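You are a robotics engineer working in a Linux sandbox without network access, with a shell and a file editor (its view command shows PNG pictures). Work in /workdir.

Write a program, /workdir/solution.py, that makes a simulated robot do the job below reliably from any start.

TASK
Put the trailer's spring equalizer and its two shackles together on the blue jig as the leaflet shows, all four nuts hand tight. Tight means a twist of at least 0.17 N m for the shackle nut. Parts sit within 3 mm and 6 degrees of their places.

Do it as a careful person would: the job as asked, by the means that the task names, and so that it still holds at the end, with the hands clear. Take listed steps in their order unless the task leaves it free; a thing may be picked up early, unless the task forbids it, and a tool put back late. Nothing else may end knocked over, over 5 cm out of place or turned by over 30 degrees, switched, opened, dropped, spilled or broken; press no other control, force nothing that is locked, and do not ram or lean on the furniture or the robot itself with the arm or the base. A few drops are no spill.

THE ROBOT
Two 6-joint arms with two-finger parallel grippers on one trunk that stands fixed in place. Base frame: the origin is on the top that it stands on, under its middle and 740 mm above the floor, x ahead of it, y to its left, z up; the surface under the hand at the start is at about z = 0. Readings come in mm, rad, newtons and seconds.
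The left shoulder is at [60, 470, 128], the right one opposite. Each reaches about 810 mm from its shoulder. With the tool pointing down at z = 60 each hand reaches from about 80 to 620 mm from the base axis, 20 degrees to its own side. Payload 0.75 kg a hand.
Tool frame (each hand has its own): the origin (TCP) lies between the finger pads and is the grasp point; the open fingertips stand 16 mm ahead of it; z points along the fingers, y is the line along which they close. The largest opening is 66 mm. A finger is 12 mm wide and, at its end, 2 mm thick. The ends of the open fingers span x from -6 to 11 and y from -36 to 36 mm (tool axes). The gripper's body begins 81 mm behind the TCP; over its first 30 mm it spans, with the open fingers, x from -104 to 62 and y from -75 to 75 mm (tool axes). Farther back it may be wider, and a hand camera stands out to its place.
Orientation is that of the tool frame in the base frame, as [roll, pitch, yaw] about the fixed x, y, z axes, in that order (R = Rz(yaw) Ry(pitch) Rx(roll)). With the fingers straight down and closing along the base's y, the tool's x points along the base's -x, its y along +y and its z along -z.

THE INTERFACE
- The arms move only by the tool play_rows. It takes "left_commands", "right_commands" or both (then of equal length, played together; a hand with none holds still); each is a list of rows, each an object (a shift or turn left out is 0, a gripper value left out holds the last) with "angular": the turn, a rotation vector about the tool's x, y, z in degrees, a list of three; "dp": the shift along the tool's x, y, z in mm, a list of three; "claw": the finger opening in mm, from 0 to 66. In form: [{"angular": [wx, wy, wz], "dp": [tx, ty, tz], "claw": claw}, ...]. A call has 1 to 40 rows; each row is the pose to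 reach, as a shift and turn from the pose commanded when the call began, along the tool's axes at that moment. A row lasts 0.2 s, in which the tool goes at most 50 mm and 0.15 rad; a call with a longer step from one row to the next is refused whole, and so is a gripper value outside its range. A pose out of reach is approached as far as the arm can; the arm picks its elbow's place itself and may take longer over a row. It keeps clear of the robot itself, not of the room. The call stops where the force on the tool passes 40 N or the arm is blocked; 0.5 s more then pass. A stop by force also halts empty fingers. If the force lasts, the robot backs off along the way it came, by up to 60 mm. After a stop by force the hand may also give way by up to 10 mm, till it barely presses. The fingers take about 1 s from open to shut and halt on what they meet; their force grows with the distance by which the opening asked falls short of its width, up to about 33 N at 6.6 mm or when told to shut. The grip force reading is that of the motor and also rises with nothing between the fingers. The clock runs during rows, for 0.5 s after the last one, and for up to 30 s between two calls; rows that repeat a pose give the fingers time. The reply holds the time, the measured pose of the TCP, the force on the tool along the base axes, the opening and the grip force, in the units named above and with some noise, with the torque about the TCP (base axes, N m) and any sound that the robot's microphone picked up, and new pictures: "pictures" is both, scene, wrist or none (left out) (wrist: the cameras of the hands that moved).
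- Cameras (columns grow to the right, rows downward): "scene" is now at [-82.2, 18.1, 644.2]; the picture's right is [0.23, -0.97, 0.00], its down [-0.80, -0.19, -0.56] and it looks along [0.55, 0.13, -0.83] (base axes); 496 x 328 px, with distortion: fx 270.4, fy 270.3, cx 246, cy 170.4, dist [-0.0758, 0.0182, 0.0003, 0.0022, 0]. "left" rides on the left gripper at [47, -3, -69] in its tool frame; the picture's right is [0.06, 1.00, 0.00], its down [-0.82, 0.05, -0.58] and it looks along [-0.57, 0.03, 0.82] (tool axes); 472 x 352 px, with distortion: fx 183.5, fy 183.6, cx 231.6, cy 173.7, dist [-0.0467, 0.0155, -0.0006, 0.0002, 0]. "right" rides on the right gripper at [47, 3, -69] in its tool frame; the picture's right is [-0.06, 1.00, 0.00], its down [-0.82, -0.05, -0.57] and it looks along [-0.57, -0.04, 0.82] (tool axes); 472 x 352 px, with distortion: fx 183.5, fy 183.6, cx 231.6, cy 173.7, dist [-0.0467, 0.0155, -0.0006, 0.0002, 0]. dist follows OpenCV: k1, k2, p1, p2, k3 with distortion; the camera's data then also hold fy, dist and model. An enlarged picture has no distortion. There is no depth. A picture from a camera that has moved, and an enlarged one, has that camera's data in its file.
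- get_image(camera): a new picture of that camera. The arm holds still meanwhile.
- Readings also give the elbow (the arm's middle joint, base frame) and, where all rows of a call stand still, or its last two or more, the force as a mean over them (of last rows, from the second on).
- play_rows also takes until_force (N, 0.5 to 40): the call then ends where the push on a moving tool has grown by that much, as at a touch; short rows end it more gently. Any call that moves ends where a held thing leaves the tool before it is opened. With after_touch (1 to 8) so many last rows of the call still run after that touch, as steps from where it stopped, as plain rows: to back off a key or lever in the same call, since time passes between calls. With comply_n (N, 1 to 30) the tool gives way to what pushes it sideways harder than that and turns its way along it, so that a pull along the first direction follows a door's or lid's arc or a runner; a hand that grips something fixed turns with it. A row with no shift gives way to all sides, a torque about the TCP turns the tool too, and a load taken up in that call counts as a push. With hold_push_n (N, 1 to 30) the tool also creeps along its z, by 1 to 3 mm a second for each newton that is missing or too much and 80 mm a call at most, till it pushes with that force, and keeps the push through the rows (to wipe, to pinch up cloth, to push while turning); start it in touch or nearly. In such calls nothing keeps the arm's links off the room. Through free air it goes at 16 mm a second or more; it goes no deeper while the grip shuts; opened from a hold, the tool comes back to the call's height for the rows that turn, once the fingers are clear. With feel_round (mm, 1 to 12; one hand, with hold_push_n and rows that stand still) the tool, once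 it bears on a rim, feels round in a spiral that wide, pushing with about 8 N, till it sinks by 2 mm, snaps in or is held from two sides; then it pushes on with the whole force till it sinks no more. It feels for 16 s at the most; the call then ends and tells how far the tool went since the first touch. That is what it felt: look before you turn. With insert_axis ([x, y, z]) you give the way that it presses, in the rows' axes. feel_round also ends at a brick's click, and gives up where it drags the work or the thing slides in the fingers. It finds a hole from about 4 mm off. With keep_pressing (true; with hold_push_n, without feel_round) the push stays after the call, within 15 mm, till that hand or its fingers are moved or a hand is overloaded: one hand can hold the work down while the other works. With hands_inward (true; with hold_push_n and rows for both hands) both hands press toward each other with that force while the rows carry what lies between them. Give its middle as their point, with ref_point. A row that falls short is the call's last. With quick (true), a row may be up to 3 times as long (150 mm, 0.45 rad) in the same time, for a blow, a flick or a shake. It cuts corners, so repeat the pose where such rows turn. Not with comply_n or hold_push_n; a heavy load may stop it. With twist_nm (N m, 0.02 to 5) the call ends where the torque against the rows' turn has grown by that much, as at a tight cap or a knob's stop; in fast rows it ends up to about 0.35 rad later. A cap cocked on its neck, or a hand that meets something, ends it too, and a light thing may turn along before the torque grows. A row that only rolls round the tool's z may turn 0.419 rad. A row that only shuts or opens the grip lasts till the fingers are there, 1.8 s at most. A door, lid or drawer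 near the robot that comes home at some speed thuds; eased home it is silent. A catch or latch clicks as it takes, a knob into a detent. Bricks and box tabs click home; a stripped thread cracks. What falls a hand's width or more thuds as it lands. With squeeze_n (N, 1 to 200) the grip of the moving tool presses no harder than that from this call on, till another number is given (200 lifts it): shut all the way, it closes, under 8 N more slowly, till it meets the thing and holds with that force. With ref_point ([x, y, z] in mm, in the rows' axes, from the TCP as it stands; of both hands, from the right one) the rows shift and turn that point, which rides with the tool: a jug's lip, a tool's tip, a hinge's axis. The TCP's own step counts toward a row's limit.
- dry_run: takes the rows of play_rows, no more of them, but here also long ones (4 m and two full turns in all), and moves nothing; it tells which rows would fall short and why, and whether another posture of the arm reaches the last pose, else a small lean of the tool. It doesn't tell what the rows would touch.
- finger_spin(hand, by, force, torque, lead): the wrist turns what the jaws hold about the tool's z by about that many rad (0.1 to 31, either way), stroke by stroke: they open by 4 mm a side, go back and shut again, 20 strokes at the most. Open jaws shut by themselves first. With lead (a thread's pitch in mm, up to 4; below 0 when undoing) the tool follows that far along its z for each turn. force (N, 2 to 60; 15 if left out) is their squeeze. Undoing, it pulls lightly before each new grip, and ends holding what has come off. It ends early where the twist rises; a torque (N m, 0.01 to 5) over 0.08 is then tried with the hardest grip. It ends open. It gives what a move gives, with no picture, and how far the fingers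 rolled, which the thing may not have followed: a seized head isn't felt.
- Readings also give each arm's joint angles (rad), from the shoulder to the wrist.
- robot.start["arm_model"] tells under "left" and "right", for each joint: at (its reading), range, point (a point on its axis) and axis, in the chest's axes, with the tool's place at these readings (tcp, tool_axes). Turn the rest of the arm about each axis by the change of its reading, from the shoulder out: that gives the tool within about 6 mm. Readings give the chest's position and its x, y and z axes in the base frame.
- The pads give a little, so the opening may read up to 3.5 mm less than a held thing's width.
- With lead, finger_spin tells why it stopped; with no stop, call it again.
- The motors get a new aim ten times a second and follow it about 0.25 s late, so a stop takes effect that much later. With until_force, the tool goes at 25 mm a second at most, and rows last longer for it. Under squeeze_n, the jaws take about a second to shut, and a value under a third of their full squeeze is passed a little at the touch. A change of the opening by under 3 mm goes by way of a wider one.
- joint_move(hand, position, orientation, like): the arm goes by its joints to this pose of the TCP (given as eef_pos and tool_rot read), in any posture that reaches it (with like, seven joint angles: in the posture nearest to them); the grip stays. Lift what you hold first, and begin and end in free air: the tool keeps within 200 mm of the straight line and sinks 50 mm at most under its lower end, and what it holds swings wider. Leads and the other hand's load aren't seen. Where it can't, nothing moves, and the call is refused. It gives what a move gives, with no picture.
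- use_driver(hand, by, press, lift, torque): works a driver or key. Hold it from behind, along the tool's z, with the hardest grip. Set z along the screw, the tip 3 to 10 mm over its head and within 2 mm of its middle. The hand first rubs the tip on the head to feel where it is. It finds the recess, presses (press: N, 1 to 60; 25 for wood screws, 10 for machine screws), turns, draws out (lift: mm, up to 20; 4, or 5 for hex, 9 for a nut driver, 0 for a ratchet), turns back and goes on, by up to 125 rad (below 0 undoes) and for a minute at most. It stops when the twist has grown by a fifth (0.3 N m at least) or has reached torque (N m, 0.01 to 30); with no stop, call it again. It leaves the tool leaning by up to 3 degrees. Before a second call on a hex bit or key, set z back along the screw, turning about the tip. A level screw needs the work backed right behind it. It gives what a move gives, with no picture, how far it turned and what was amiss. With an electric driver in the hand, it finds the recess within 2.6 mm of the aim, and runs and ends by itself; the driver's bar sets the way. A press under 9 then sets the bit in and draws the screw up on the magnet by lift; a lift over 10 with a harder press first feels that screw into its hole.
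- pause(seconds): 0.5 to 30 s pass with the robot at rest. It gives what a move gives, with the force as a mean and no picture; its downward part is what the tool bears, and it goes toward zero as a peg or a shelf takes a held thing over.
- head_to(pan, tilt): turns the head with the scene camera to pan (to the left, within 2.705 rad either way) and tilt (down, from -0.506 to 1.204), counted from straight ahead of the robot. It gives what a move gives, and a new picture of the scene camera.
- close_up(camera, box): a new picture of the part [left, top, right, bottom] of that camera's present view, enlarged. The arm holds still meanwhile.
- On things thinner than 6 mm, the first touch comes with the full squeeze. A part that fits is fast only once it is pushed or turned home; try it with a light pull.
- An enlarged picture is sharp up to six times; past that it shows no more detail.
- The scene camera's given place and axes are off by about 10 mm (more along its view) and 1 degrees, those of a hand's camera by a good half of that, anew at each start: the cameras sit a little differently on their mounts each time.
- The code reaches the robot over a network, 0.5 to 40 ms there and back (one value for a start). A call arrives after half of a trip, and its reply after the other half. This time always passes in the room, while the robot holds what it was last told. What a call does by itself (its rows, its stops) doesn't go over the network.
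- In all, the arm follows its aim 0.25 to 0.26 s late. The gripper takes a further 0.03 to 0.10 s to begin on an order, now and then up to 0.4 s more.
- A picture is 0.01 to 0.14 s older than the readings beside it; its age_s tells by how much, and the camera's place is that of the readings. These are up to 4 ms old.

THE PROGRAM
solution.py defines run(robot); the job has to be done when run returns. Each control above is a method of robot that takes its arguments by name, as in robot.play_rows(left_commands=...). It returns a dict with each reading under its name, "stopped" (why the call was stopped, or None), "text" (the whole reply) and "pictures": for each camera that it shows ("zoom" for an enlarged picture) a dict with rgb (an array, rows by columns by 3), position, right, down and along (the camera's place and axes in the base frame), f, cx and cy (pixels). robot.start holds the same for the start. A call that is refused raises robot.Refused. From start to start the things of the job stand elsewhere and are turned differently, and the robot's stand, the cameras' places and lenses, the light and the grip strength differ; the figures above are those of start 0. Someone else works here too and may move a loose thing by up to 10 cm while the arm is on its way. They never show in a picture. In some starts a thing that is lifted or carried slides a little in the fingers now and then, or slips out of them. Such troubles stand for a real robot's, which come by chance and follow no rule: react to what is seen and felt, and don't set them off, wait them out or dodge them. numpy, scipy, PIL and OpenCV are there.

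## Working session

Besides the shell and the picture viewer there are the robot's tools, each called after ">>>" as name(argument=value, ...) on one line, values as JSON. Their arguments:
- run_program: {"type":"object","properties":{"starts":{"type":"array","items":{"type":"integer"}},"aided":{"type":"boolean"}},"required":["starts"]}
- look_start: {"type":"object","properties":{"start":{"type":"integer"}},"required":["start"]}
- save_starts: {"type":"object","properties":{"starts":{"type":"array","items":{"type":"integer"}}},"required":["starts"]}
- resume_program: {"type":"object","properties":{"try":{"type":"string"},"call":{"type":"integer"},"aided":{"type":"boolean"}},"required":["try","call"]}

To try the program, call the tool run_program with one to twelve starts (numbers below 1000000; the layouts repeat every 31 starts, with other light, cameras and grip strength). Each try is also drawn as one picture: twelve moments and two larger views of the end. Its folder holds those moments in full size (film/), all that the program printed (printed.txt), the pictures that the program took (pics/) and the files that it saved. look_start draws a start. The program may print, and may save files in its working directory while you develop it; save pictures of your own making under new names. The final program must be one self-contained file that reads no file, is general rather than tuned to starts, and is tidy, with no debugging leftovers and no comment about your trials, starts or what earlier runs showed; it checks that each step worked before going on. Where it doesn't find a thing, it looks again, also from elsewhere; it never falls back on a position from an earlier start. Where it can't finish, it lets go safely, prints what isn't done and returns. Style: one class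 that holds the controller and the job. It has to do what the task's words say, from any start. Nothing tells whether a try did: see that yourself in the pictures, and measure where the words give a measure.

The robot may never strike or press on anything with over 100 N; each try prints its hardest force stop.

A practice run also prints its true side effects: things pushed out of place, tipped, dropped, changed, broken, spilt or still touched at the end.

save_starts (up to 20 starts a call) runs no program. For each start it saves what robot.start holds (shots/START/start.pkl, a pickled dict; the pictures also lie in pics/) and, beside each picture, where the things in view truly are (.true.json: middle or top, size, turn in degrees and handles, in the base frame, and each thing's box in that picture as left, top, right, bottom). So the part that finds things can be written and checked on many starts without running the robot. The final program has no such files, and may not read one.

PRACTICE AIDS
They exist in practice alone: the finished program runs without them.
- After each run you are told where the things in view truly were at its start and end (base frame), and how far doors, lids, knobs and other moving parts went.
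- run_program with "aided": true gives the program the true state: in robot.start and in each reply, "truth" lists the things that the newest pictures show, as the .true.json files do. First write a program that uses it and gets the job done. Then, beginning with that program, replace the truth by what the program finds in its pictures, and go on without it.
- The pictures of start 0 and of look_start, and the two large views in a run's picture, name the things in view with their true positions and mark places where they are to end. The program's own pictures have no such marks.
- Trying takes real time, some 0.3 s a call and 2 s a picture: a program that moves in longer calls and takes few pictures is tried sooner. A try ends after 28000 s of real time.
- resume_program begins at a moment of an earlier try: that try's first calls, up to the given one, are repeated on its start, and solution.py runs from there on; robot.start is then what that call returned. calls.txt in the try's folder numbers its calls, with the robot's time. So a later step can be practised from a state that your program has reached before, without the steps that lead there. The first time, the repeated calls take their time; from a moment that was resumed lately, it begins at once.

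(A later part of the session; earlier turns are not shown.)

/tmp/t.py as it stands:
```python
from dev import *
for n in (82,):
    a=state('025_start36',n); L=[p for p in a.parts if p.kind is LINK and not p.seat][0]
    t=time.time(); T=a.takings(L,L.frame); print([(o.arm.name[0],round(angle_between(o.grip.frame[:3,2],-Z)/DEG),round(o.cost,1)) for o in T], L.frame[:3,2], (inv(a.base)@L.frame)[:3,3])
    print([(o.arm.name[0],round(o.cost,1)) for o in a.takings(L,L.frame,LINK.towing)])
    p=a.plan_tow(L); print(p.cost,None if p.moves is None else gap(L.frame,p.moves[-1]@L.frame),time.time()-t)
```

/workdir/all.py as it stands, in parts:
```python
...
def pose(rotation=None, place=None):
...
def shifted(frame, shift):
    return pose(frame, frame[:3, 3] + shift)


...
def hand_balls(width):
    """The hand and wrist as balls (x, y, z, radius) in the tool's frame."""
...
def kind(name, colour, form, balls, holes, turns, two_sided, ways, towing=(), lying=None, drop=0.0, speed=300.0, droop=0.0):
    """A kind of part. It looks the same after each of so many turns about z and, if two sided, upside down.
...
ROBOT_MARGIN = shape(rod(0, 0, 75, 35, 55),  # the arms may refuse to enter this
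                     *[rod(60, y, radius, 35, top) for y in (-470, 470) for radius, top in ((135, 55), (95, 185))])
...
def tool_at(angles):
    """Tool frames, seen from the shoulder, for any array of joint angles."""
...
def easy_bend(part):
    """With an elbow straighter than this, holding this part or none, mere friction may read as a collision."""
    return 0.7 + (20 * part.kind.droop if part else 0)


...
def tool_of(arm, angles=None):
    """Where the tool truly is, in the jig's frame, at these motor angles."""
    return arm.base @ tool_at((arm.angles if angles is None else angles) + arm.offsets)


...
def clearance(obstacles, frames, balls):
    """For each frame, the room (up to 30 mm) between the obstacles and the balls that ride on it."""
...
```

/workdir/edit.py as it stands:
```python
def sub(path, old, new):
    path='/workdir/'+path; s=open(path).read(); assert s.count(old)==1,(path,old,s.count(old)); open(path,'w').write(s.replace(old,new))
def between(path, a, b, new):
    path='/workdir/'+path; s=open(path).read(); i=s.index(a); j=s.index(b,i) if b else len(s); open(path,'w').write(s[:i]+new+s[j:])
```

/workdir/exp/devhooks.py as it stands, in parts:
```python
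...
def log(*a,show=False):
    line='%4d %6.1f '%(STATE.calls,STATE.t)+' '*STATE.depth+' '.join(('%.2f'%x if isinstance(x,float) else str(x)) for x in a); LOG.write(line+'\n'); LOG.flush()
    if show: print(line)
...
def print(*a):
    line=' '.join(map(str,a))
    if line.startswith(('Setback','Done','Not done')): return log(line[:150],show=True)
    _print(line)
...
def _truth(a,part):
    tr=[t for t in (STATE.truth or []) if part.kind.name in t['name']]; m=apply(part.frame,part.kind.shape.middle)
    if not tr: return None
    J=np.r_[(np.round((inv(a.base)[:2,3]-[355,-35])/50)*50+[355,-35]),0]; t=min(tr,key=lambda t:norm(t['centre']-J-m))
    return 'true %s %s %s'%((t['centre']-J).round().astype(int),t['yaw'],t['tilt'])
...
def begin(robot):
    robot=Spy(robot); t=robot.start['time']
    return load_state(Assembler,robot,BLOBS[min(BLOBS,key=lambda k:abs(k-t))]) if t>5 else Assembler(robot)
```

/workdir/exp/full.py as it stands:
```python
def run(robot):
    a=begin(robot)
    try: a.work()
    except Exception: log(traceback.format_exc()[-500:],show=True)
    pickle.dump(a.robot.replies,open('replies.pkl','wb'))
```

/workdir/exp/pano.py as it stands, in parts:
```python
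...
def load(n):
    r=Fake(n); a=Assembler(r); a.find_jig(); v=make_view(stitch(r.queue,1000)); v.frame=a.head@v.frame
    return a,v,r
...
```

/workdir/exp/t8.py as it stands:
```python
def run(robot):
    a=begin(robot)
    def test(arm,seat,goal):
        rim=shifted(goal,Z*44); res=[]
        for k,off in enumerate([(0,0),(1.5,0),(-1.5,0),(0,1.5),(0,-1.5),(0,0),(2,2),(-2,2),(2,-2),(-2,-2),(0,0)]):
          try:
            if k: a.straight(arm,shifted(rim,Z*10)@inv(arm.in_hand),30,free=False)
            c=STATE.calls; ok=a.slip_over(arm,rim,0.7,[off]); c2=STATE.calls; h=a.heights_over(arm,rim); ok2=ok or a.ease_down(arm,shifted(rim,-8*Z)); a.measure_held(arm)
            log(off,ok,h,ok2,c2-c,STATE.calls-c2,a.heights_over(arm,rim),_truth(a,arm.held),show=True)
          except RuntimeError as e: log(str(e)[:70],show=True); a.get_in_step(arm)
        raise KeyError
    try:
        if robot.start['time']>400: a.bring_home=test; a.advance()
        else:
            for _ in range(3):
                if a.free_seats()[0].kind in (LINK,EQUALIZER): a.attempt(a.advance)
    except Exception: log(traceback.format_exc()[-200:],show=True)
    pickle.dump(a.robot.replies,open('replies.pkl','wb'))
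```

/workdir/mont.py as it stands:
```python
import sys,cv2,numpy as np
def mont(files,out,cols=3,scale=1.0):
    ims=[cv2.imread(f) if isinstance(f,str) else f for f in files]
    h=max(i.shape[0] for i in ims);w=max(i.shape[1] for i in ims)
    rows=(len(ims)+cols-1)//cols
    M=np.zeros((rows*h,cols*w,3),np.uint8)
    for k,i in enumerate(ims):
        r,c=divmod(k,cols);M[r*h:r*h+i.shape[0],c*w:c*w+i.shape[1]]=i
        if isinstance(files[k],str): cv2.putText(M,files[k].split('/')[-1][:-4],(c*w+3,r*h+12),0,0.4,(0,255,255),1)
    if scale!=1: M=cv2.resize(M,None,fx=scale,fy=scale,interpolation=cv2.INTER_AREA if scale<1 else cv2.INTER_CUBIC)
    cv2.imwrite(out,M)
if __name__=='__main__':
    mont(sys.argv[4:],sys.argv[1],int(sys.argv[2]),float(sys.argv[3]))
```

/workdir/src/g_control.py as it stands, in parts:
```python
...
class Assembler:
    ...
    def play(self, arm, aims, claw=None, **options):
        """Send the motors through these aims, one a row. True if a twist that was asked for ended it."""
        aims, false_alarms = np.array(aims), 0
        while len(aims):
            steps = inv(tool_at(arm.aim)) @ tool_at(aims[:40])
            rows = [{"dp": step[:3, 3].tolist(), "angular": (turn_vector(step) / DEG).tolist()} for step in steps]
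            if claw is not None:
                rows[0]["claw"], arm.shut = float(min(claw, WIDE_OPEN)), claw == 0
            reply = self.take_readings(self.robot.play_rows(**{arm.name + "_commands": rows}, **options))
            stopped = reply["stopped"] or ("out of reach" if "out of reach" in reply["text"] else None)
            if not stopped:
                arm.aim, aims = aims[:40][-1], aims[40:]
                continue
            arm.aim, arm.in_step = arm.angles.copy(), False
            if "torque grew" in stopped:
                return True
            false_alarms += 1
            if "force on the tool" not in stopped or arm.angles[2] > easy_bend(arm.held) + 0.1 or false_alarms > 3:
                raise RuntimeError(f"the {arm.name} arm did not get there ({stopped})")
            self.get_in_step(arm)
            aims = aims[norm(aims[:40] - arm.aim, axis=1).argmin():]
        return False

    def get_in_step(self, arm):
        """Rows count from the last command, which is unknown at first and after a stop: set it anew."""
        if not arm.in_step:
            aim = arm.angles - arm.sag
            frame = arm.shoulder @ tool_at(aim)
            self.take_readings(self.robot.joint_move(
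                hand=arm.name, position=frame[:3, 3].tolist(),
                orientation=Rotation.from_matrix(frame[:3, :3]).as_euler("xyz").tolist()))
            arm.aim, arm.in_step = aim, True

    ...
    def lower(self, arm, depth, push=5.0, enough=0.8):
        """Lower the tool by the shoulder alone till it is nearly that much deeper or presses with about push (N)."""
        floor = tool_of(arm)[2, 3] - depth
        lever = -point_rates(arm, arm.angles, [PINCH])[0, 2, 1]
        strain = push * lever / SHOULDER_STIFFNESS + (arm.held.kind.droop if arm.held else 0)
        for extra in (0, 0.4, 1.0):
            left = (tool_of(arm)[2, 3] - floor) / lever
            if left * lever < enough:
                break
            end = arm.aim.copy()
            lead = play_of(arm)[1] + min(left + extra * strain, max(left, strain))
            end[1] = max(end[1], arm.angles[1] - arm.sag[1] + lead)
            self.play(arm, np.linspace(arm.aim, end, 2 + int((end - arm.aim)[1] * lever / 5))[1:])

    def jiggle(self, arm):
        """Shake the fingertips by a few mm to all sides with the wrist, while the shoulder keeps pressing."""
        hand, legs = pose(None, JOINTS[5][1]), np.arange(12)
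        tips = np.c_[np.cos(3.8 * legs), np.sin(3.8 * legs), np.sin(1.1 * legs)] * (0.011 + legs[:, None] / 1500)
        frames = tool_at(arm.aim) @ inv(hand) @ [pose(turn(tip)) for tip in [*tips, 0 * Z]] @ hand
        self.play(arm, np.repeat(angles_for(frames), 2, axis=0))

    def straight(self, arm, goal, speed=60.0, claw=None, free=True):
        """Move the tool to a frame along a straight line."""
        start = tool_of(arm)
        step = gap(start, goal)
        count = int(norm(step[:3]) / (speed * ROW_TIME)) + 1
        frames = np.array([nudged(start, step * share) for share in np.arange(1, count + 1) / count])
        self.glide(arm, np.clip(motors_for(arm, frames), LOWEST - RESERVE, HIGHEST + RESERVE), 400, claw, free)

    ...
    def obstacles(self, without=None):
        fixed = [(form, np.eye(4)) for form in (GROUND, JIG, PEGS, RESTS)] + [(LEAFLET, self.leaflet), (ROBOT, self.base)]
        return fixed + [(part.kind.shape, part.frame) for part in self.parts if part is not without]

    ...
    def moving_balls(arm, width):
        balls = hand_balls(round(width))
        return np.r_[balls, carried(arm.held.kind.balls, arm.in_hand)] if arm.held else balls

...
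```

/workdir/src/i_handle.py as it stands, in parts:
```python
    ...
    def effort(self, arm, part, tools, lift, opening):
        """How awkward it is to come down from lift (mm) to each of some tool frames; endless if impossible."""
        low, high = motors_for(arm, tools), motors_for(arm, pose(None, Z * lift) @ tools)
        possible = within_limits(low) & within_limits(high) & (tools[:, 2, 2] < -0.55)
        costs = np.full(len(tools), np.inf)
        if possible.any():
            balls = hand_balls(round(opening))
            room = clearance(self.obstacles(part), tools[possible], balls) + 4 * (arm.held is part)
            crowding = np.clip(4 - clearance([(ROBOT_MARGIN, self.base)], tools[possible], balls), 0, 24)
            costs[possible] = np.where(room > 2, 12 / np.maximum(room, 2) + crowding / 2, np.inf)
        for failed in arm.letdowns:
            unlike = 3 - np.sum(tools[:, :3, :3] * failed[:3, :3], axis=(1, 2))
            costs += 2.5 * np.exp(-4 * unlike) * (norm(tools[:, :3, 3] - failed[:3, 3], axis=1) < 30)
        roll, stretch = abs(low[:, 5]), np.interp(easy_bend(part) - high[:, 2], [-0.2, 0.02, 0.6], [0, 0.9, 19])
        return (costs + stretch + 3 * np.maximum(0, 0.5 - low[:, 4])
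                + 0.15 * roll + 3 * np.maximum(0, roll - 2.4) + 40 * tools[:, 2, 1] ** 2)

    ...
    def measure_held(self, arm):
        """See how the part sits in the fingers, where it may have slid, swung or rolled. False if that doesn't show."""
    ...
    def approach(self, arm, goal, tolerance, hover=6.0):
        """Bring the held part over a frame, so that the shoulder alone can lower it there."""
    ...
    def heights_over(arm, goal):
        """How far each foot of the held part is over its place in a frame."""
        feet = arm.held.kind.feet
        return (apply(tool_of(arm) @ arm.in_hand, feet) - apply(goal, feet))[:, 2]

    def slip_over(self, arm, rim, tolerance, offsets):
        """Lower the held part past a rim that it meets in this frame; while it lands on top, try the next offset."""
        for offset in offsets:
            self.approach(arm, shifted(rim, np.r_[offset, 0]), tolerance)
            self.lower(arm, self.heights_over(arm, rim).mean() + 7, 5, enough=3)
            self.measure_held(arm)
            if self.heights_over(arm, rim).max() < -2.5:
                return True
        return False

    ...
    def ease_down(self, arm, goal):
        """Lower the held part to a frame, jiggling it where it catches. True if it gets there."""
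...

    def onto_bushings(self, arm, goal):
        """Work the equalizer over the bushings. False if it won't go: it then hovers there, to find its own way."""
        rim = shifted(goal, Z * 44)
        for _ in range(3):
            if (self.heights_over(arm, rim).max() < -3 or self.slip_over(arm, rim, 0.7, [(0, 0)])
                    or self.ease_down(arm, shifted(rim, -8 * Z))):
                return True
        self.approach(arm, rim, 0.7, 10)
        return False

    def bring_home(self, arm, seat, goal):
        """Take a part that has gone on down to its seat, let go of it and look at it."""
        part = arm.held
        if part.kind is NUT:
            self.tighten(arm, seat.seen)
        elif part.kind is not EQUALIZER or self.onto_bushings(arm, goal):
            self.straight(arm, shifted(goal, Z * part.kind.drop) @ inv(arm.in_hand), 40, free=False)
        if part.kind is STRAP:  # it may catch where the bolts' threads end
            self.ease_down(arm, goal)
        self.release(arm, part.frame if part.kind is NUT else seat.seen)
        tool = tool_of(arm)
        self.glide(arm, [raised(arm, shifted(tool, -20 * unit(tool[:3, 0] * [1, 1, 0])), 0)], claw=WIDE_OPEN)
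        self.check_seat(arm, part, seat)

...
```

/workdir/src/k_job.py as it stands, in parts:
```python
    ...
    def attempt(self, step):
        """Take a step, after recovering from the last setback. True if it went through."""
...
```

```bash
cd /workdir; cat > /tmp/e.py <<'E'
from edit import *
I='src/i_handle.py'
sub(I,"""            crowding = np.clip(4 - clearance([(ROBOT_MARGIN, self.base)], tools[possible], balls), 0, 24)
            costs[possible] = np.where(room > 2, 12 / np.maximum(room, 2) + crowding / 2, np.inf)""",
"""            margin = clearance([(ROBOT_MARGIN, inv(arm.shoulder))], tool_at(low[possible]), balls)
            costs[possible] = np.where(room > 2, 12 / np.maximum(room, 2) + np.clip(2 - margin / 2, 0, 12), np.inf)""")
E
PYTHONPATH=. python3 /tmp/e.py; ./py /tmp/t.py; cat > /tmp/t2.py <<'E'
from dev import *
# margins of all poses that were reached or refused near the robot
for f in sorted(glob.glob('runs/02[1235]_*/replies.pkl')):
    ok=[];bad=[]
    for n,k,r in pickle.load(open(f,'rb')):
        if n!='play_rows': continue
        h='left' if 'left_commands' in k else 'right'
        fr=pose(Rotation.from_euler('xyz',r[h+'_tool_rot']).as_matrix(),r[h+'_eef_pos'])
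        if min(norm(fr[:2,3]-c) for c in ((0,0),(60,470),(60,-470)))>260: continue
        m=clearance([(ROBOT_MARGIN,np.eye(4))],fr,hand_balls(round(r[h+'_width'])))
        if 'out of reach' in r['text']: bad.append(round(m))
        elif m<10: ok.append(round(m))
    if ok or bad: print(f.split('/')[1],'ok',sorted(ok)[:8],'bad',bad)
E
./py /tmp/t2.py
```

```text
[('l', 53, np.float64(11.3)), ('l', 53, np.float64(12.5)), ('l', 45, np.float64(14.1))] [-0.93  0.34 -0.14] [117.39 301.89  18.6 ]
[('l', np.float64(1.4)), ('l', np.float64(1.7)), ('l', np.float64(2.5)), ('l', np.float64(12.7))]
12.916362450343339 [-41.57 -17.22  -0.02   0.     0.     0.  ] 5.609330654144287
022_start13 ok [-2, -1, -1, -1, -1, -1, -1] bad []
022_start8 ok [6, 6, 7, 7, 7, 7, 7, 7] bad []
023_start10 ok [-7, -7, -6, -6, -6, -6, -6, -5] bad [-5, -6, -5, -4, -4, -5, -4]
023_start6 ok [-17, -16, -16, -15, -15, -14, -14, -14] bad []
025_start34 ok [4, 5, 5, 5, 6, 8, 8, 8] bad []
025_start36 ok [-5, -5, -4, -4, -4, -3, -3, -2] bad [-1, -3, -2, 2, 0, -2, -2, 3, -2, 3, -1, -3]
025_start39 ok [-6, -4, -2, -2, -1, -1, -1, 0] bad []
025_start45 ok [-10, -9, -9, -9, -8, -8, -8, -7] bad []
```

```bash
cd /workdir; python3 build.py exp/t8.py 025_start45:248 025_start34:222 025_start36:82
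```

```text
(no output)
```

>>> resume_program(try="025_start36", call=82, aided=true)

```text
start 36: the program ran to its end; ended at 280 s after 68 calls; force stops 0; side effects: none; picture: runs/026_start36/film.png
truly, at the start (base frame, mm): black equalizer middle [483.0, 282.0, 31.0], turned 37.0 degrees; two bolt shackle link middle [78.0, 315.0, 12.0], turned 162.0 degrees; shackle strap middle [410.0, -210.0, 22.0], turned -90.0 degrees; two bolt shackle link middle [86.0, 93.0, 12.0], turned 178.0 degrees; shackle strap middle [410.0, -275.0, 22.0], turned -90.0 degrees; bronze bushing middle [276.0, 238.0, 31.0], turned 143.0 degrees; bronze bushing middle [173.0, 403.0, 11.0], turned 179.0 degrees; bronze bushing middle [334.0, 334.0, 31.0], turned -4.0 degrees; bronze bushing middle [319.0, 189.0, 31.0], turned 172.0 degrees; bronze bushing middle [228.0, 331.0, 31.0], turned -126.0 degrees; shackle washer middle [300.0, -200.0, 19.0], turned -90.0 degrees; shackle washer middle [300.0, -255.0, 19.0], turned -90.0 degrees; shackle washer middle [300.0, -310.0, 19.0], turned -90.0 degrees; shackle washer middle [300.0, -365.0, 19.0], turned -90.0 degrees; shackle nut middle [500.0, -312.0, 11.0], turned 157.0 degrees; shackle nut middle [150.0, -80.0, 11.0], turned 80.0 degrees
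truly, at the end (base frame, mm): black equalizer middle [483.0, 282.0, 31.0], turned 37.0 degrees; two bolt shackle link middle [332.0, 39.0, 61.0], turned -90.0 degrees; shackle strap middle [410.0, -210.0, 22.0], turned -90.0 degrees; two bolt shackle link middle [333.0, -108.0, 61.0], turned 91.0 degrees; shackle strap middle [410.0, -275.0, 22.0], turned -90.0 degrees; bronze bushing middle [276.0, 238.0, 31.0], turned 143.0 degrees; bronze bushing middle [173.0, 403.0, 11.0], turned 179.0 degrees; bronze bushing middle [334.0, 334.0, 31.0], turned -4.0 degrees; bronze bushing middle [319.0, 189.0, 31.0], turned 172.0 degrees; bronze bushing middle [228.0, 331.0, 31.0], turned -126.0 degrees; shackle washer middle [300.0, -200.0, 19.0], turned -90.0 degrees; shackle washer middle [300.0, -255.0, 19.0], turned -90.0 degrees; shackle washer middle [300.0, -310.0, 19.0], turned -90.0 degrees; shackle washer middle [300.0, -365.0, 19.0], turned -90.0 degrees; shackle nut middle [500.0, -312.0, 11.0], turned 157.0 degrees; shackle nut middle [150.0, -80.0, 11.0], turned 80.0 degrees
```

>>> resume_program(try="025_start45", call=248, aided=true)

```text
start 45: the program ran to its end; ended at 423 s after 10 calls; force stops 0; side effects: none; picture: runs/027_start45/film.png
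truly, at the start (base frame, mm): black equalizer middle [413.0, 357.0, 31.0], turned -111.0 degrees; two bolt shackle link middle [107.0, -97.0, 42.0], turned -31.0 degrees; shackle strap middle [410.0, -210.0, 22.0], turned -90.0 degrees; two bolt shackle link middle [178.0, 281.0, 51.0], turned -4.0 degrees; shackle strap middle [410.0, -275.0, 22.0], turned -90.0 degrees; bronze bushing middle [265.0, 361.0, 31.0], turned 125.0 degrees; bronze bushing middle [541.0, 230.0, 22.0], turned 30.0 degrees; bronze bushing middle [131.0, 196.0, 11.0], turned -90.0 degrees; bronze bushing middle [279.0, 100.0, 31.0], turned -91.0 degrees; bronze bushing middle [198.0, 83.0, 31.0], turned 147.0 degrees; shackle washer middle [300.0, -200.0, 19.0], turned -90.0 degrees; shackle washer middle [300.0, -255.0, 19.0], turned -90.0 degrees; shackle washer middle [300.0, -310.0, 19.0], turned -90.0 degrees; shackle washer middle [300.0, -365.0, 19.0], turned -90.0 degrees; shackle nut middle [147.0, -180.0, 6.0], turned 23.0 degrees; shackle nut middle [471.0, -122.0, 15.0], turned 137.0 degrees
truly, at the end (base frame, mm): black equalizer middle [103.0, 79.0, 22.0], turned -60.0 degrees; two bolt shackle link middle [332.0, -108.0, 61.0], turned -92.0 degrees; shackle strap middle [410.0, -210.0, 22.0], turned -90.0 degrees; two bolt shackle link middle [333.0, 39.0, 61.0], turned -91.0 degrees; shackle strap middle [410.0, -275.0, 22.0], turned -90.0 degrees; bronze bushing middle [405.0, -35.0, 56.0], turned 144.0 degrees; bronze bushing middle [366.0, 38.0, 56.0], turned 145.0 degrees; bronze bushing middle [300.0, 39.0, 56.0], turned -86.0 degrees; bronze bushing middle [364.0, -109.0, 56.0], turned -123.0 degrees; bronze bushing middle [298.0, -107.0, 56.0], turned 132.0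 degrees; shackle washer middle [300.0, -200.0, 19.0], turned -90.0 degrees; shackle washer middle [300.0, -255.0, 19.0], turned -90.0 degrees; shackle washer middle [300.0, -310.0, 19.0], turned -90.0 degrees; shackle washer middle [300.0, -365.0, 19.0], turned -90.0 degrees; shackle nut middle [147.0, -180.0, 6.0], turned 23.0 degrees; shackle nut middle [225.0, -35.0, 15.0], turned 59.0 degrees
```

```bash
cd /workdir; ls -ld --time-style=full-iso runs/02[6-9]*
```

```text
drwxr-xr-x 6 agent agent 4096 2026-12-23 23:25:19.603420623 +0000 runs/026_start36
drwxr-xr-x 6 agent agent 4096 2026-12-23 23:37:28.495387889 +0000 runs/027_start45
```

```bash
cd /workdir; W=170 ./lg 026_start36 0 99 "PLAN|Setback|LOCATED|HELD|SEAT|!"; W=170 ./lg 027_start45 0 99 "HELD|lower|travel|settle|release"
```

```text
 1 146.4 PLAN link left [-238.2 335.7 18.2] -> tow [-279.8 318.5 18.2] tilt 90.00 cost 12.92
 4 165.9 LOCATED [-277.6 349.0 12.3] tilt 82.52 true [-277 350 12] 162.0 98
 29 192.2 PLAN link left [-280.3 319.0 18.2] -> [-23.0 73.0 19.0] tilt 53.00 cost 5.91
 31 218.8 LOCATED [-320.1 331.8 12.1] tilt 82.42 true [-319 333 12] 162.0 98
 41 238.0 HELD [-265.6 312.3 41.2] tilt 1.55 in [51.6 -33.0 48.9] w 13.70 true [-265 313 42] -19.0 1
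 43 241.0 PLAN link left [-266.5 312.9 -0.2] -> [-23.0 73.0 19.0] tilt 0.00 cost 1.05
 45 247.0 LOCATED [-266.0 313.0 40.9] tilt 0.34 true [-265 313 42] -19.0 0
 54 258.2 HELD [-266.9 312.6 82.9] tilt 0.81 in [2.6 32.5 72.7] w 13.70 true [-266 313 83] -19.0 1
 56 264.6 HELD [-25.3 49.9 85.0] tilt 1.23 in [2.7 32.3 72.5] w 13.70 true [-25 50 85] -90.0 1
 63 273.6 HELD [-23.6 74.6 60.6] tilt 0.13 in [2.5 32.5 72.5] w 13.70 true [-23 74 61] -90.0 0
 68 279.7 SEAT link True True [0.2 0.5 0.1] [0.5 0.4 0.3] true [-23 74 61] -90.0 0
 2 414.6 travel calls 1 -> l [-263.0 105.3 62.9] w 43.00 F [-0.5 -3.7 -7.3] sag [0 37 7 -1 0 -1]
 3 414.6 HELD [-255.2 111.3 47.7] tilt 0.89 in [-1.5 10.4 26.2] w 43.00 true [-255 115 48] -60.0 0
 5 417.8 settle calls 1 -> 1.45 l [-260.7 104.3 41.6] w 43.00 F [-0.3 -6.0 -8.8] sag [0 35 8 -5 4 5]
 8 420.5 lower calls 3 -> l [-260.2 104.6 36.9] w 43.00 F [-2.2 15.1 9.3] sag [0 35 8 -5 4 5]
 10 423.3 release calls 2 -> l [-258.4 101.5 64.2] w 52.10 F [0.6 -10.3 1.2] sag [0 19 8 -5 4 5]
```

```bash
cd /workdir; sed -i "s/a.bring_home=test; a.advance()/a.bring_home=test; a.put_on(a.arms[0],a.free_seats()[0])/" exp/t8.py; python3 build.py exp/t8.py 025_start45:248 025_start34:222
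```

```text
(no output)
```

>>> resume_program(try="025_start45", call=248, aided=true)

```text
start 45: the program ran to its end; ended at 625 s after 205 calls; force stops 59, the hardest at 40 N; side effects: eq rocker is still touched; picture: runs/028_start45/film.png
truly, at the start (base frame, mm): black equalizer middle [413.0, 357.0, 31.0], turned -111.0 degrees; two bolt shackle link middle [107.0, -97.0, 42.0], turned -31.0 degrees; shackle strap middle [410.0, -210.0, 22.0], turned -90.0 degrees; two bolt shackle link middle [178.0, 281.0, 51.0], turned -4.0 degrees; shackle strap middle [410.0, -275.0, 22.0], turned -90.0 degrees; bronze bushing middle [265.0, 361.0, 31.0], turned 125.0 degrees; bronze bushing middle [541.0, 230.0, 22.0], turned 30.0 degrees; bronze bushing middle [131.0, 196.0, 11.0], turned -90.0 degrees; bronze bushing middle [279.0, 100.0, 31.0], turned -91.0 degrees; bronze bushing middle [198.0, 83.0, 31.0], turned 147.0 degrees; shackle washer middle [300.0, -200.0, 19.0], turned -90.0 degrees; shackle washer middle [300.0, -255.0, 19.0], turned -90.0 degrees; shackle washer middle [300.0, -310.0, 19.0], turned -90.0 degrees; shackle washer middle [300.0, -365.0, 19.0], turned -90.0 degrees; shackle nut middle [147.0, -180.0, 6.0], turned 23.0 degrees; shackle nut middle [471.0, -122.0, 15.0], turned 137.0 degrees
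truly, at the end (base frame, mm): black equalizer middle [384.0, -35.0, 99.0], turned -90.0 degrees; two bolt shackle link middle [332.0, -107.0, 61.0], turned -91.0 degrees; shackle strap middle [410.0, -210.0, 22.0], turned -90.0 degrees; two bolt shackle link middle [332.0, 39.0, 61.0], turned -91.0 degrees; shackle strap middle [410.0, -275.0, 22.0], turned -90.0 degrees; bronze bushing middle [405.0, -35.0, 56.0], turned 142.0 degrees; bronze bushing middle [364.0, 38.0, 56.0], turned 142.0 degrees; bronze bushing middle [299.0, 40.0, 56.0], turned -86.0 degrees; bronze bushing middle [365.0, -108.0, 56.0], turned -128.0 degrees; bronze bushing middle [299.0, -107.0, 56.0], turned 132.0 degrees; shackle washer middle [300.0, -200.0, 19.0], turned -90.0 degrees; shackle washer middle [300.0, -255.0, 19.0], turned -90.0 degrees; shackle washer middle [300.0, -310.0, 19.0], turned -90.0 degrees; shackle washer middle [300.0, -365.0, 19.0], turned -90.0 degrees; shackle nut middle [147.0, -180.0, 6.0], turned 23.0 degrees; shackle nut middle [225.0, -35.0, 15.0], turned 59.0 degrees
  23  438.7 (0, 0) False [ 0.6 -8.2 -4.5] True 10 5 [-24.6 -20.1 -24.2] true [ 30   1  76] -90.0 3
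  39  455.0 (1.5, 0) True [-7.4 -4.1 -6.3] True 14 1 [-7.5 -4.2 -6.6] true [ 29   0  93] -90.0 2
  51  466.7 (-1.5, 0) True [-6.4 -6.1 -6.7] True 10 1 [-6.6 -6.2 -6.8] true [ 29   0  93] -90.0 1
  73  488.0 the left arm did not get there (stopped in row 1 (left hand): the forc
  82  496.6 the left arm did not get there (stopped in row 1 (left hand): the forc
 114  535.1 (0, 0) False [  1.7  10.0   4.3] False 21 9 [-2.3  1.0 -3.2] true [ 30   1  98] -90.0 4
 128  548.6 the left arm did not get there (stopped in row 2 (left hand): the forc
 136  555.7 the left arm did not get there (stopped in row 1 (left hand): the forc
 177  599.4 (2, -2) False [ 4.4  4.6  4.7] False 26 9 [ 5.9  5.4  5.3] true [ 30  -3 105] -90.0 1
 191  612.1 the left arm did not get there (stopped in row 1 (left hand): the forc
 204  624.2 the left arm did not get there (stopped in row 3 (left hand): the forc
 205  625.0 ^^^^^^^^^^^^^
  File "solution.py", line 1541, in put_on
    self.bring_home(arm, seat, goal)
    ~~~~~~~~~~~~~~~^^^^^^^^^^^^^^^^^
  File "solution.py", line 1918, in test
    raise KeyError
KeyError
```

```bash
cd /workdir; cat > /tmp/e.py <<'E'
from edit import *
G='src/g_control.py'; I='src/i_handle.py'; K='src/k_job.py'
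sub(G,'''            if "force on the tool" not in stopped or arm.angles[2] > easy_bend(arm.held) + 0.1 or false_alarms > 3:
''','''            if "force on the tool" not in stopped or false_alarms > 3 or not self.outstretched_in_the_air(arm):
''')
sub(G,'''    def get_in_step(self, arm):''','''    def outstretched_in_the_air(self, arm):
        room = clearance(self.obstacles(arm.held), tool_of(arm), self.moving_balls(arm, arm.width))
        return arm.angles[2] < easy_bend(arm.held) + 0.1 and room > -2

    def get_in_step(self, arm):''')
between(I,'    def onto_bushings','    def bring_home','''    def onto_bushings(self, arm, goal):
        """Work the equalizer over the bushings. False if it had better slide onto them by itself, from just above."""
        rim = shifted(goal, Z * 44)
        for lift_again in (True, True, False):
            if self.heights_over(arm, rim).min() < 2 and self.ease_down(arm, shifted(rim, -8 * Z)):
                return True
            if lift_again and arm.angles[2] > easy_bend(arm.held) - 0.1 and self.slip_over(arm, rim, 0.7, [(0, 0)]):
                return True
        if self.heights_over(arm, rim).min() < 2:
            self.approach(arm, rim, 2.0, 10)
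        return False

''')
E
PYTHONPATH=. python3 /tmp/e.py; W=150 ./lg 028_start45 0 23 "HELD|lower|travel|settle|jiggle|stopped" | cut -c1-130
cat > exp/t8.py <<'E'
def run(robot):
    a=begin(robot)
    def test(arm,seat,goal):
        rim=shifted(goal,Z*44); res=[]
        log('first',a.heights_over(arm,rim),a.ease_down(arm,shifted(rim,-8*Z)),a.heights_over(arm,rim),show=True)
        for k,off in enumerate([(0,0),(2,2),(-2,2),(0,0),(2,-2),(-2,-2)]):
          try:
            a.straight(arm,shifted(rim,Z*10)@inv(arm.in_hand),30,free=False)
            c=STATE.calls; ok=a.slip_over(arm,rim,0.7,[off]); c2=STATE.calls; h=a.heights_over(arm,rim); ok2=ok or a.ease_down(arm,shifted(rim,-8*Z)); a.measure_held(arm)
            log(off,ok,h,ok2,c2-c,STATE.calls-c2,a.heights_over(arm,rim),_truth(a,arm.held),show=True)
          except RuntimeError as e: log(str(e)[:70],show=True); a.get_in_step(arm)
        raise KeyError
    try:
        a.bring_home=test; a.attempt(a.advance)
    except Exception: log(traceback.format_exc()[-100:],show=True)
    pickle.dump(a.robot.replies,open('replies.pkl','wb'))
E
python3 build.py exp/t8.py 025_start45:257
```

```text
 3 414.6 travel calls 2 -> l [18.9 25.0 157.3] w 43.00 F [-1.9 1.0 -9.2] sag [1 39 8 4 1 0]
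 4 414.6 HELD [28.6 26.6 141.9] tilt 1.43 in [-1.6 10.4 26.2] w 43.00 true [28 26 143] -90.0 1
 6 417.1 settle calls 0 -> 1.01 l [19.1 -0.9 144.2] w 43.00 F [-12.6 17.0 -14.2] sag [0 42 6 5 5 -1]
 7 419.0 lower calls 1 -> l [18.7 -1.3 126.1] w 43.00 F [-2.8 4.4 -3.3] sag [0 42 6 5 5 -1]
 8 419.0 HELD [28.2 0.3 110.9] tilt 1.00 in [-1.6 10.4 26.2] w 43.00 true [28 0 112] -90.0 1
 9 420.9 ! play_rows stopped in row 7 (left hand): the force on the tool passed its limit at 40 N (the readings are from after the
 14 427.3 settle calls 3 -> 0.58 l [20.0 -1.2 119.3] w 43.00 F [-8.1 8.8 -11.2] sag [0 44 10 5 3 1]
 17 430.7 lower calls 3 -> l [20.3 -3.7 109.9] w 43.00 F [-11.8 15.4 0.9] sag [0 44 10 5 3 1]
 18 430.7 HELD [29.7 -1.3 94.6] tilt 3.58 in [-2.7 10.8 25.7] w 43.00 true [29 -1 96] -90.0 3
 21 432.9 lower calls 3 -> l [20.6 -4.1 109.2] w 43.00 F [-5.2 6.4 5.5] sag [0 44 10 5 3 1]
 22 438.7 jiggle calls 1 -> l [21.2 0.2 91.5] w 42.70 F [8.0 -10.0 4.7] sag [0 44 10 5 3 1]
 22 438.7 lower calls 0 -> l [21.2 0.2 91.5] w 42.70 F [8.0 -10.0 4.7] sag [0 44 10 5 3 1]
 23 438.7 HELD [30.5 1.0 75.5] tilt 3.20 in [-0.6 10.6 26.5] w 42.70 true [30 1 76] -90.0 3
```

>>> resume_program(try="025_start45", call=257, aided=true)

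```text
start 45: the program ran to its end; ended at 572 s after 108 calls; force stops 1, the hardest at 40 N; side effects: eq rocker is still touched; picture: runs/029_start45/film.png
truly, at the start (base frame, mm): black equalizer middle [413.0, 357.0, 31.0], turned -111.0 degrees; two bolt shackle link middle [107.0, -97.0, 42.0], turned -31.0 degrees; shackle strap middle [410.0, -210.0, 22.0], turned -90.0 degrees; two bolt shackle link middle [178.0, 281.0, 51.0], turned -4.0 degrees; shackle strap middle [410.0, -275.0, 22.0], turned -90.0 degrees; bronze bushing middle [265.0, 361.0, 31.0], turned 125.0 degrees; bronze bushing middle [541.0, 230.0, 22.0], turned 30.0 degrees; bronze bushing middle [131.0, 196.0, 11.0], turned -90.0 degrees; bronze bushing middle [279.0, 100.0, 31.0], turned -91.0 degrees; bronze bushing middle [198.0, 83.0, 31.0], turned 147.0 degrees; shackle washer middle [300.0, -200.0, 19.0], turned -90.0 degrees; shackle washer middle [300.0, -255.0, 19.0], turned -90.0 degrees; shackle washer middle [300.0, -310.0, 19.0], turned -90.0 degrees; shackle washer middle [300.0, -365.0, 19.0], turned -90.0 degrees; shackle nut middle [147.0, -180.0, 6.0], turned 23.0 degrees; shackle nut middle [471.0, -122.0, 15.0], turned 137.0 degrees
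truly, at the end (base frame, mm): black equalizer middle [384.0, -35.0, 83.0], turned -90.0 degrees; two bolt shackle link middle [332.0, -107.0, 61.0], turned -91.0 degrees; shackle strap middle [410.0, -210.0, 22.0], turned -90.0 degrees; two bolt shackle link middle [332.0, 39.0, 61.0], turned -91.0 degrees; shackle strap middle [410.0, -275.0, 22.0], turned -90.0 degrees; bronze bushing middle [364.0, 38.0, 56.0], turned 144.0 degrees; bronze bushing middle [299.0, 40.0, 56.0], turned -86.0 degrees; bronze bushing middle [365.0, -108.0, 56.0], turned -127.0 degrees; bronze bushing middle [298.0, -107.0, 56.0], turned 133.0 degrees; shackle washer middle [300.0, -200.0, 19.0], turned -90.0 degrees; shackle washer middle [300.0, -255.0, 19.0], turned -90.0 degrees; shackle washer middle [300.0, -310.0, 19.0], turned -90.0 degrees; shackle washer middle [300.0, -365.0, 19.0], turned -90.0 degrees; shackle nut middle [147.0, -180.0, 6.0], turned 23.0 degrees; shackle nut middle [225.0, -35.0, 15.0], turned 59.0 degrees; shackle nut middle [403.0, -384.0, 15.0], turned 49.0 degrees
   9  437.6 SEAT equalizer True False [-0.1  1.2 43.8] [  1.2  44.7   0.3] true [  29    2  100] -90.0 0
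  27  466.5 first [ 2.5  1.2  1.8] False [ 1.8  0.3  1.1]
  36  475.2 (0, 0) True [ -3.9 -10.0  -7.2] True 7 1 [ -4.0 -12.9  -9.0] true [30 -1 91] -90.0 3
  53  500.1 (2, 2) False [ 1.2 -0.1  0.6] False 7 9 [ 1.1 -0.3  0.5] true [  31    5  100] -90.0 0
  73  528.0 (-2, 2) False [ 1.0 -0.0  0.5] False 10 9 [ 0.8 -0.5  0.3] true [  29    5  100] -90.0 0
  86  545.1 (0, 0) False [ 1.0 -0.5  0.4] True 7 5 [-13.8 -18.0 -16.7] true [ 30   0  83] -90.0 1
  95  555.2 (2, -2) True [-5.3 -5.5 -5.8] True 7 1 [-5.4 -5.7 -5.9] true [ 30   0  94] -90.0 1
 108  572.5 (-2, -2) False [ 1.4 -0.2  0.5] True 7 5 [-14.6 -18.0 -16.8] true [ 29   0  83] -90.0 1
 108  572.5 ~~~~~~~~^^^^^^^^^^^^^^^^^^^^^^
  File "solution.py", line 1925, in test
    raise KeyError
KeyError
```

```bash
cd /workdir; cat > /tmp/e.py <<'E'
from edit import *
G='src/g_control.py'
sub(G,'''        tips = np.c_[np.cos(3.8 * legs), np.sin(3.8 * legs), np.sin(1.1 * legs)] * (0.011 + legs[:, None] / 1500)
''','''        sizes = 0.011 + arm.held.kind.droop + legs / 1500
        tips = np.c_[np.cos(3.8 * legs), np.sin(3.8 * legs), np.sin(1.1 * legs)] * sizes[:, None]
''')
E
PYTHONPATH=. python3 /tmp/e.py;  W=150 ./lg 029_start45 15 75 "lower|settle|jiggle|stopped" | cut -c1-100; python3 build.py exp/t8.py 025_start45:257
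```

```text
 17 448.2 lower calls 3 -> r [19.0 1.2 116.2] w 52.10 F [1.7 1.7 5.2] sag [0 24 12 0 -2 3]
 22 452.9 lower calls 3 -> r [19.1 1.0 116.0] w 42.00 F [3.0 3.1 11.2] sag [0 40 12 0 -2 3]
 23 458.6 jiggle calls 1 -> r [19.1 1.2 115.8] w 42.00 F [-9.1 -12.5 2.3] sag [0 40 12 0 -2 3]
 26 460.8 lower calls 3 -> r [19.2 1.3 115.7] w 42.00 F [-5.2 -5.6 7.8] sag [0 40 12 0 -2 3]
 27 466.5 jiggle calls 1 -> r [19.7 1.5 115.2] w 42.00 F [3.3 4.2 12.9] sag [0 40 12 0 -2 3]
 32 472.8 settle calls 3 -> 0.50 r [19.3 0.0 120.5] w 42.00 F [-0.9 -1.5 -8.8] sag [0 42 16 -1 -2 2]
 34 475.2 lower calls 2 -> r [20.7 -1.7 108.7] w 42.00 F [2.7 2.2 0.4] sag [0 42 16 -1 -2 2]
 40 480.9 settle calls 2 -> 0.44 r [21.4 3.4 122.6] w 41.60 F [7.3 10.1 -3.9] sag [1 41 17 -1 -2 3]
 43 484.2 lower calls 3 -> r [21.6 3.6 115.8] w 41.60 F [-8.7 -13.0 6.7] sag [1 41 17 -1 -2 3]
 47 486.5 lower calls 3 -> r [21.7 3.7 115.8] w 41.60 F [-8.3 -10.8 5.1] sag [1 41 17 -1 -2 3]
 48 492.2 jiggle calls 1 -> r [22.0 3.9 115.5] w 41.60 F [9.2 10.9 18.5] sag [1 41 17 -1 -2 3]
 51 494.4 lower calls 3 -> r [22.0 3.9 115.5] w 41.60 F [7.6 9.0 16.9] sag [1 41 17 -1 -2 3]
 52 500.1 jiggle calls 1 -> r [22.5 3.9 115.4] w 41.60 F [-8.2 -13.1 2.3] sag [1 41 17 -1 -2 3]
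 60 508.7 settle calls 5 -> 0.64 r [18.0 2.7 123.8] w 41.60 F [5.5 6.9 -3.2] sag [1 37 18 -4 2 3]
 63 512.0 lower calls 3 -> r [18.7 3.8 115.6] w 41.60 F [-2.4 -3.6 11.2] sag [1 37 18 -4 2 3]
 67 514.3 lower calls 3 -> r [18.9 3.9 115.6] w 41.60 F [-2.0 -2.4 12.0] sag [1 37 18 -4 2 3]
 68 520.1 jiggle calls 1 -> r [19.9 4.4 115.3] w 41.60 F [-4.7 -7.4 8.8] sag [1 37 18 -4 2 3]
 71 522.2 lower calls 3 -> r [20.0 4.5 115.3] w 41.60 F [-0.3 -0.2 12.2] sag [1 37 18 -4 2 3]
 72 528.0 jiggle calls 1 -> r [20.1 4.6 115.0] w 41.60 F [-0.4 -3.6 11.5] sag [1 37 18 -4 2 3]
```

>>> resume_program(try="025_start45", call=257, aided=true)

```text
start 45: the program ran to its end; ended at 584 s after 114 calls; force stops 1, the hardest at 40 N; side effects: eq rocker is still touched; picture: runs/030_start45/film.png
truly, at the start (base frame, mm): black equalizer middle [413.0, 357.0, 31.0], turned -111.0 degrees; two bolt shackle link middle [107.0, -97.0, 42.0], turned -31.0 degrees; shackle strap middle [410.0, -210.0, 22.0], turned -90.0 degrees; two bolt shackle link middle [178.0, 281.0, 51.0], turned -4.0 degrees; shackle strap middle [410.0, -275.0, 22.0], turned -90.0 degrees; bronze bushing middle [265.0, 361.0, 31.0], turned 125.0 degrees; bronze bushing middle [541.0, 230.0, 22.0], turned 30.0 degrees; bronze bushing middle [131.0, 196.0, 11.0], turned -90.0 degrees; bronze bushing middle [279.0, 100.0, 31.0], turned -91.0 degrees; bronze bushing middle [198.0, 83.0, 31.0], turned 147.0 degrees; shackle washer middle [300.0, -200.0, 19.0], turned -90.0 degrees; shackle washer middle [300.0, -255.0, 19.0], turned -90.0 degrees; shackle washer middle [300.0, -310.0, 19.0], turned -90.0 degrees; shackle washer middle [300.0, -365.0, 19.0], turned -90.0 degrees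; shackle nut middle [147.0, -180.0, 6.0], turned 23.0 degrees; shackle nut middle [471.0, -122.0, 15.0], turned 137.0 degrees
truly, at the end (base frame, mm): black equalizer middle [384.0, -35.0, 82.0], turned -90.0 degrees; two bolt shackle link middle [333.0, -107.0, 61.0], turned -90.0 degrees; shackle strap middle [410.0, -210.0, 22.0], turned -90.0 degrees; two bolt shackle link middle [332.0, 38.0, 61.0], turned -89.0 degrees; shackle strap middle [410.0, -275.0, 22.0], turned -90.0 degrees; bronze bushing middle [405.0, -34.0, 56.0], turned 143.0 degrees; bronze bushing middle [364.0, 38.0, 56.0], turned 142.0 degrees; bronze bushing middle [298.0, 37.0, 56.0], turned -84.0 degrees; bronze bushing middle [300.0, -108.0, 56.0], turned 133.0 degrees; shackle washer middle [300.0, -200.0, 19.0], turned -90.0 degrees; shackle washer middle [300.0, -255.0, 19.0], turned -90.0 degrees; shackle washer middle [300.0, -310.0, 19.0], turned -90.0 degrees; shackle washer middle [300.0, -365.0, 19.0], turned -90.0 degrees; shackle nut middle [147.0, -180.0, 6.0], turned 23.0 degrees; shackle nut middle [225.0, -35.0, 15.0], turned 59.0 degrees; shackle nut middle [403.0, -384.0, 15.0], turned 49.0 degrees
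   9  437.5 SEAT equalizer True False [  0.1   1.0  43.9] [  1.1  44.7   0.3] true [  29    2  100] -90.0 0
  26  466.1 first [ 1.3 -0.4  0.6] True [-18.7 -16.7 -18.3]
  38  478.5 (0, 0) True [-15.3 -12.0 -14.5] True 10 1 [-14.4 -13.6 -14.9] true [ 30   0  85] -91.0 2
  54  502.5 (2, 2) False [ 1.8  0.1  0.8] False 6 9 [-0.3  0.8  0.2] true [  32    4  100] -89.0 1
  74  530.1 (-2, 2) False [ 3.5  0.3  0.9] False 10 9 [ 1.2  0.9  0.6] true [  30    5  100] -90.0 1
  94  558.6 (0, 0) False [ 3.5  0.6  1.0] True 10 9 [-17.9 -20.9 -19.1] true [ 29   1  80] -91.0 1
 103  568.6 (2, -2) True [-6.8 -7.4 -6.9] True 7 1 [-6.8 -7.5 -6.9] true [ 30   0  92] -90.0 0
 114  583.8 (-2, -2) False [ 1.0 -0.0  0.6] True 5 5 [-14.0 -21.2 -18.1] true [ 29   0  82] -90.0 2
 114  583.8 ~~~~~~~~^^^^^^^^^^^^^^^^^^^^^^
  File "solution.py", line 1926, in test
    raise KeyError
KeyError
```

```bash
cd /workdir; cat > /tmp/e.py <<'E'
from edit import *
G='src/g_control.py'; I='src/i_handle.py'
sub(G," + (arm.held.kind.droop if arm.held else 0)\n","\n")
sub(I,"""        for offset in offsets:
""","""        weight = 500 * arm.held.kind.droop
        for offset in offsets:
""")
sub(I,"+ 7, 5, enough=3)","+ 7, 5 + weight, enough=3)")
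E
PYTHONPATH=. python3 /tmp/e.py; (./py exp/fake.py 0.01 4 15 & ./py exp/fake.py 0.01 0 10; wait) 2>&1 | tail -12 | cut -c1-600; python3 build.py exp/full.py
```

```text
4 cpu 43 sim 773 calls 428 Lr Ll Bl Bl Bl Bl Bl El Sr Sr Wr Wr Wr Wr Nr Nr Nr Nr* Nr* Nl {'Setback: the right arm did not get there (for': 3, 'Done: the equalizer and both shackles are tog': 1}
15 cpu 60 sim 851 calls 457 Ll Ll Ll Br Br Br Bl Bl El* Er El* Er Sr Sr Sr Wr Wr Wr Wr Nr Nr Nr Nr Nr Nr {'Setback: the right arm did not get there (for': 4, 'Done: the equalizer and both shackles are tog': 1}
0 cpu 81 sim 1050 calls 552 Ll Ll* Ll Ll* Ll Br Bl Br Br Bl Bl El Sr Sr* Sl Wr Wr Wr Wr* Wl Nr Nr Nr* Nl Nr* Nl {'Setback: the right arm did not get there (for': 4, 'Setback: the link has shifted in the fingers.': 1, 'Setback: the left arm did not get there (forc': 4, 'Done: the equalizer and both shackles are tog': 1}
10 cpu 22 sim 513 calls 253 Lr Ll Br Bl Br Bl Bl El~ El~ El~ El~ El~ El~ El~ El~ El~ El~ El~ {'Setback: the left arm did not get there (forc': 1, 'Not done: still to be put on are equalizer, s': 1}
```

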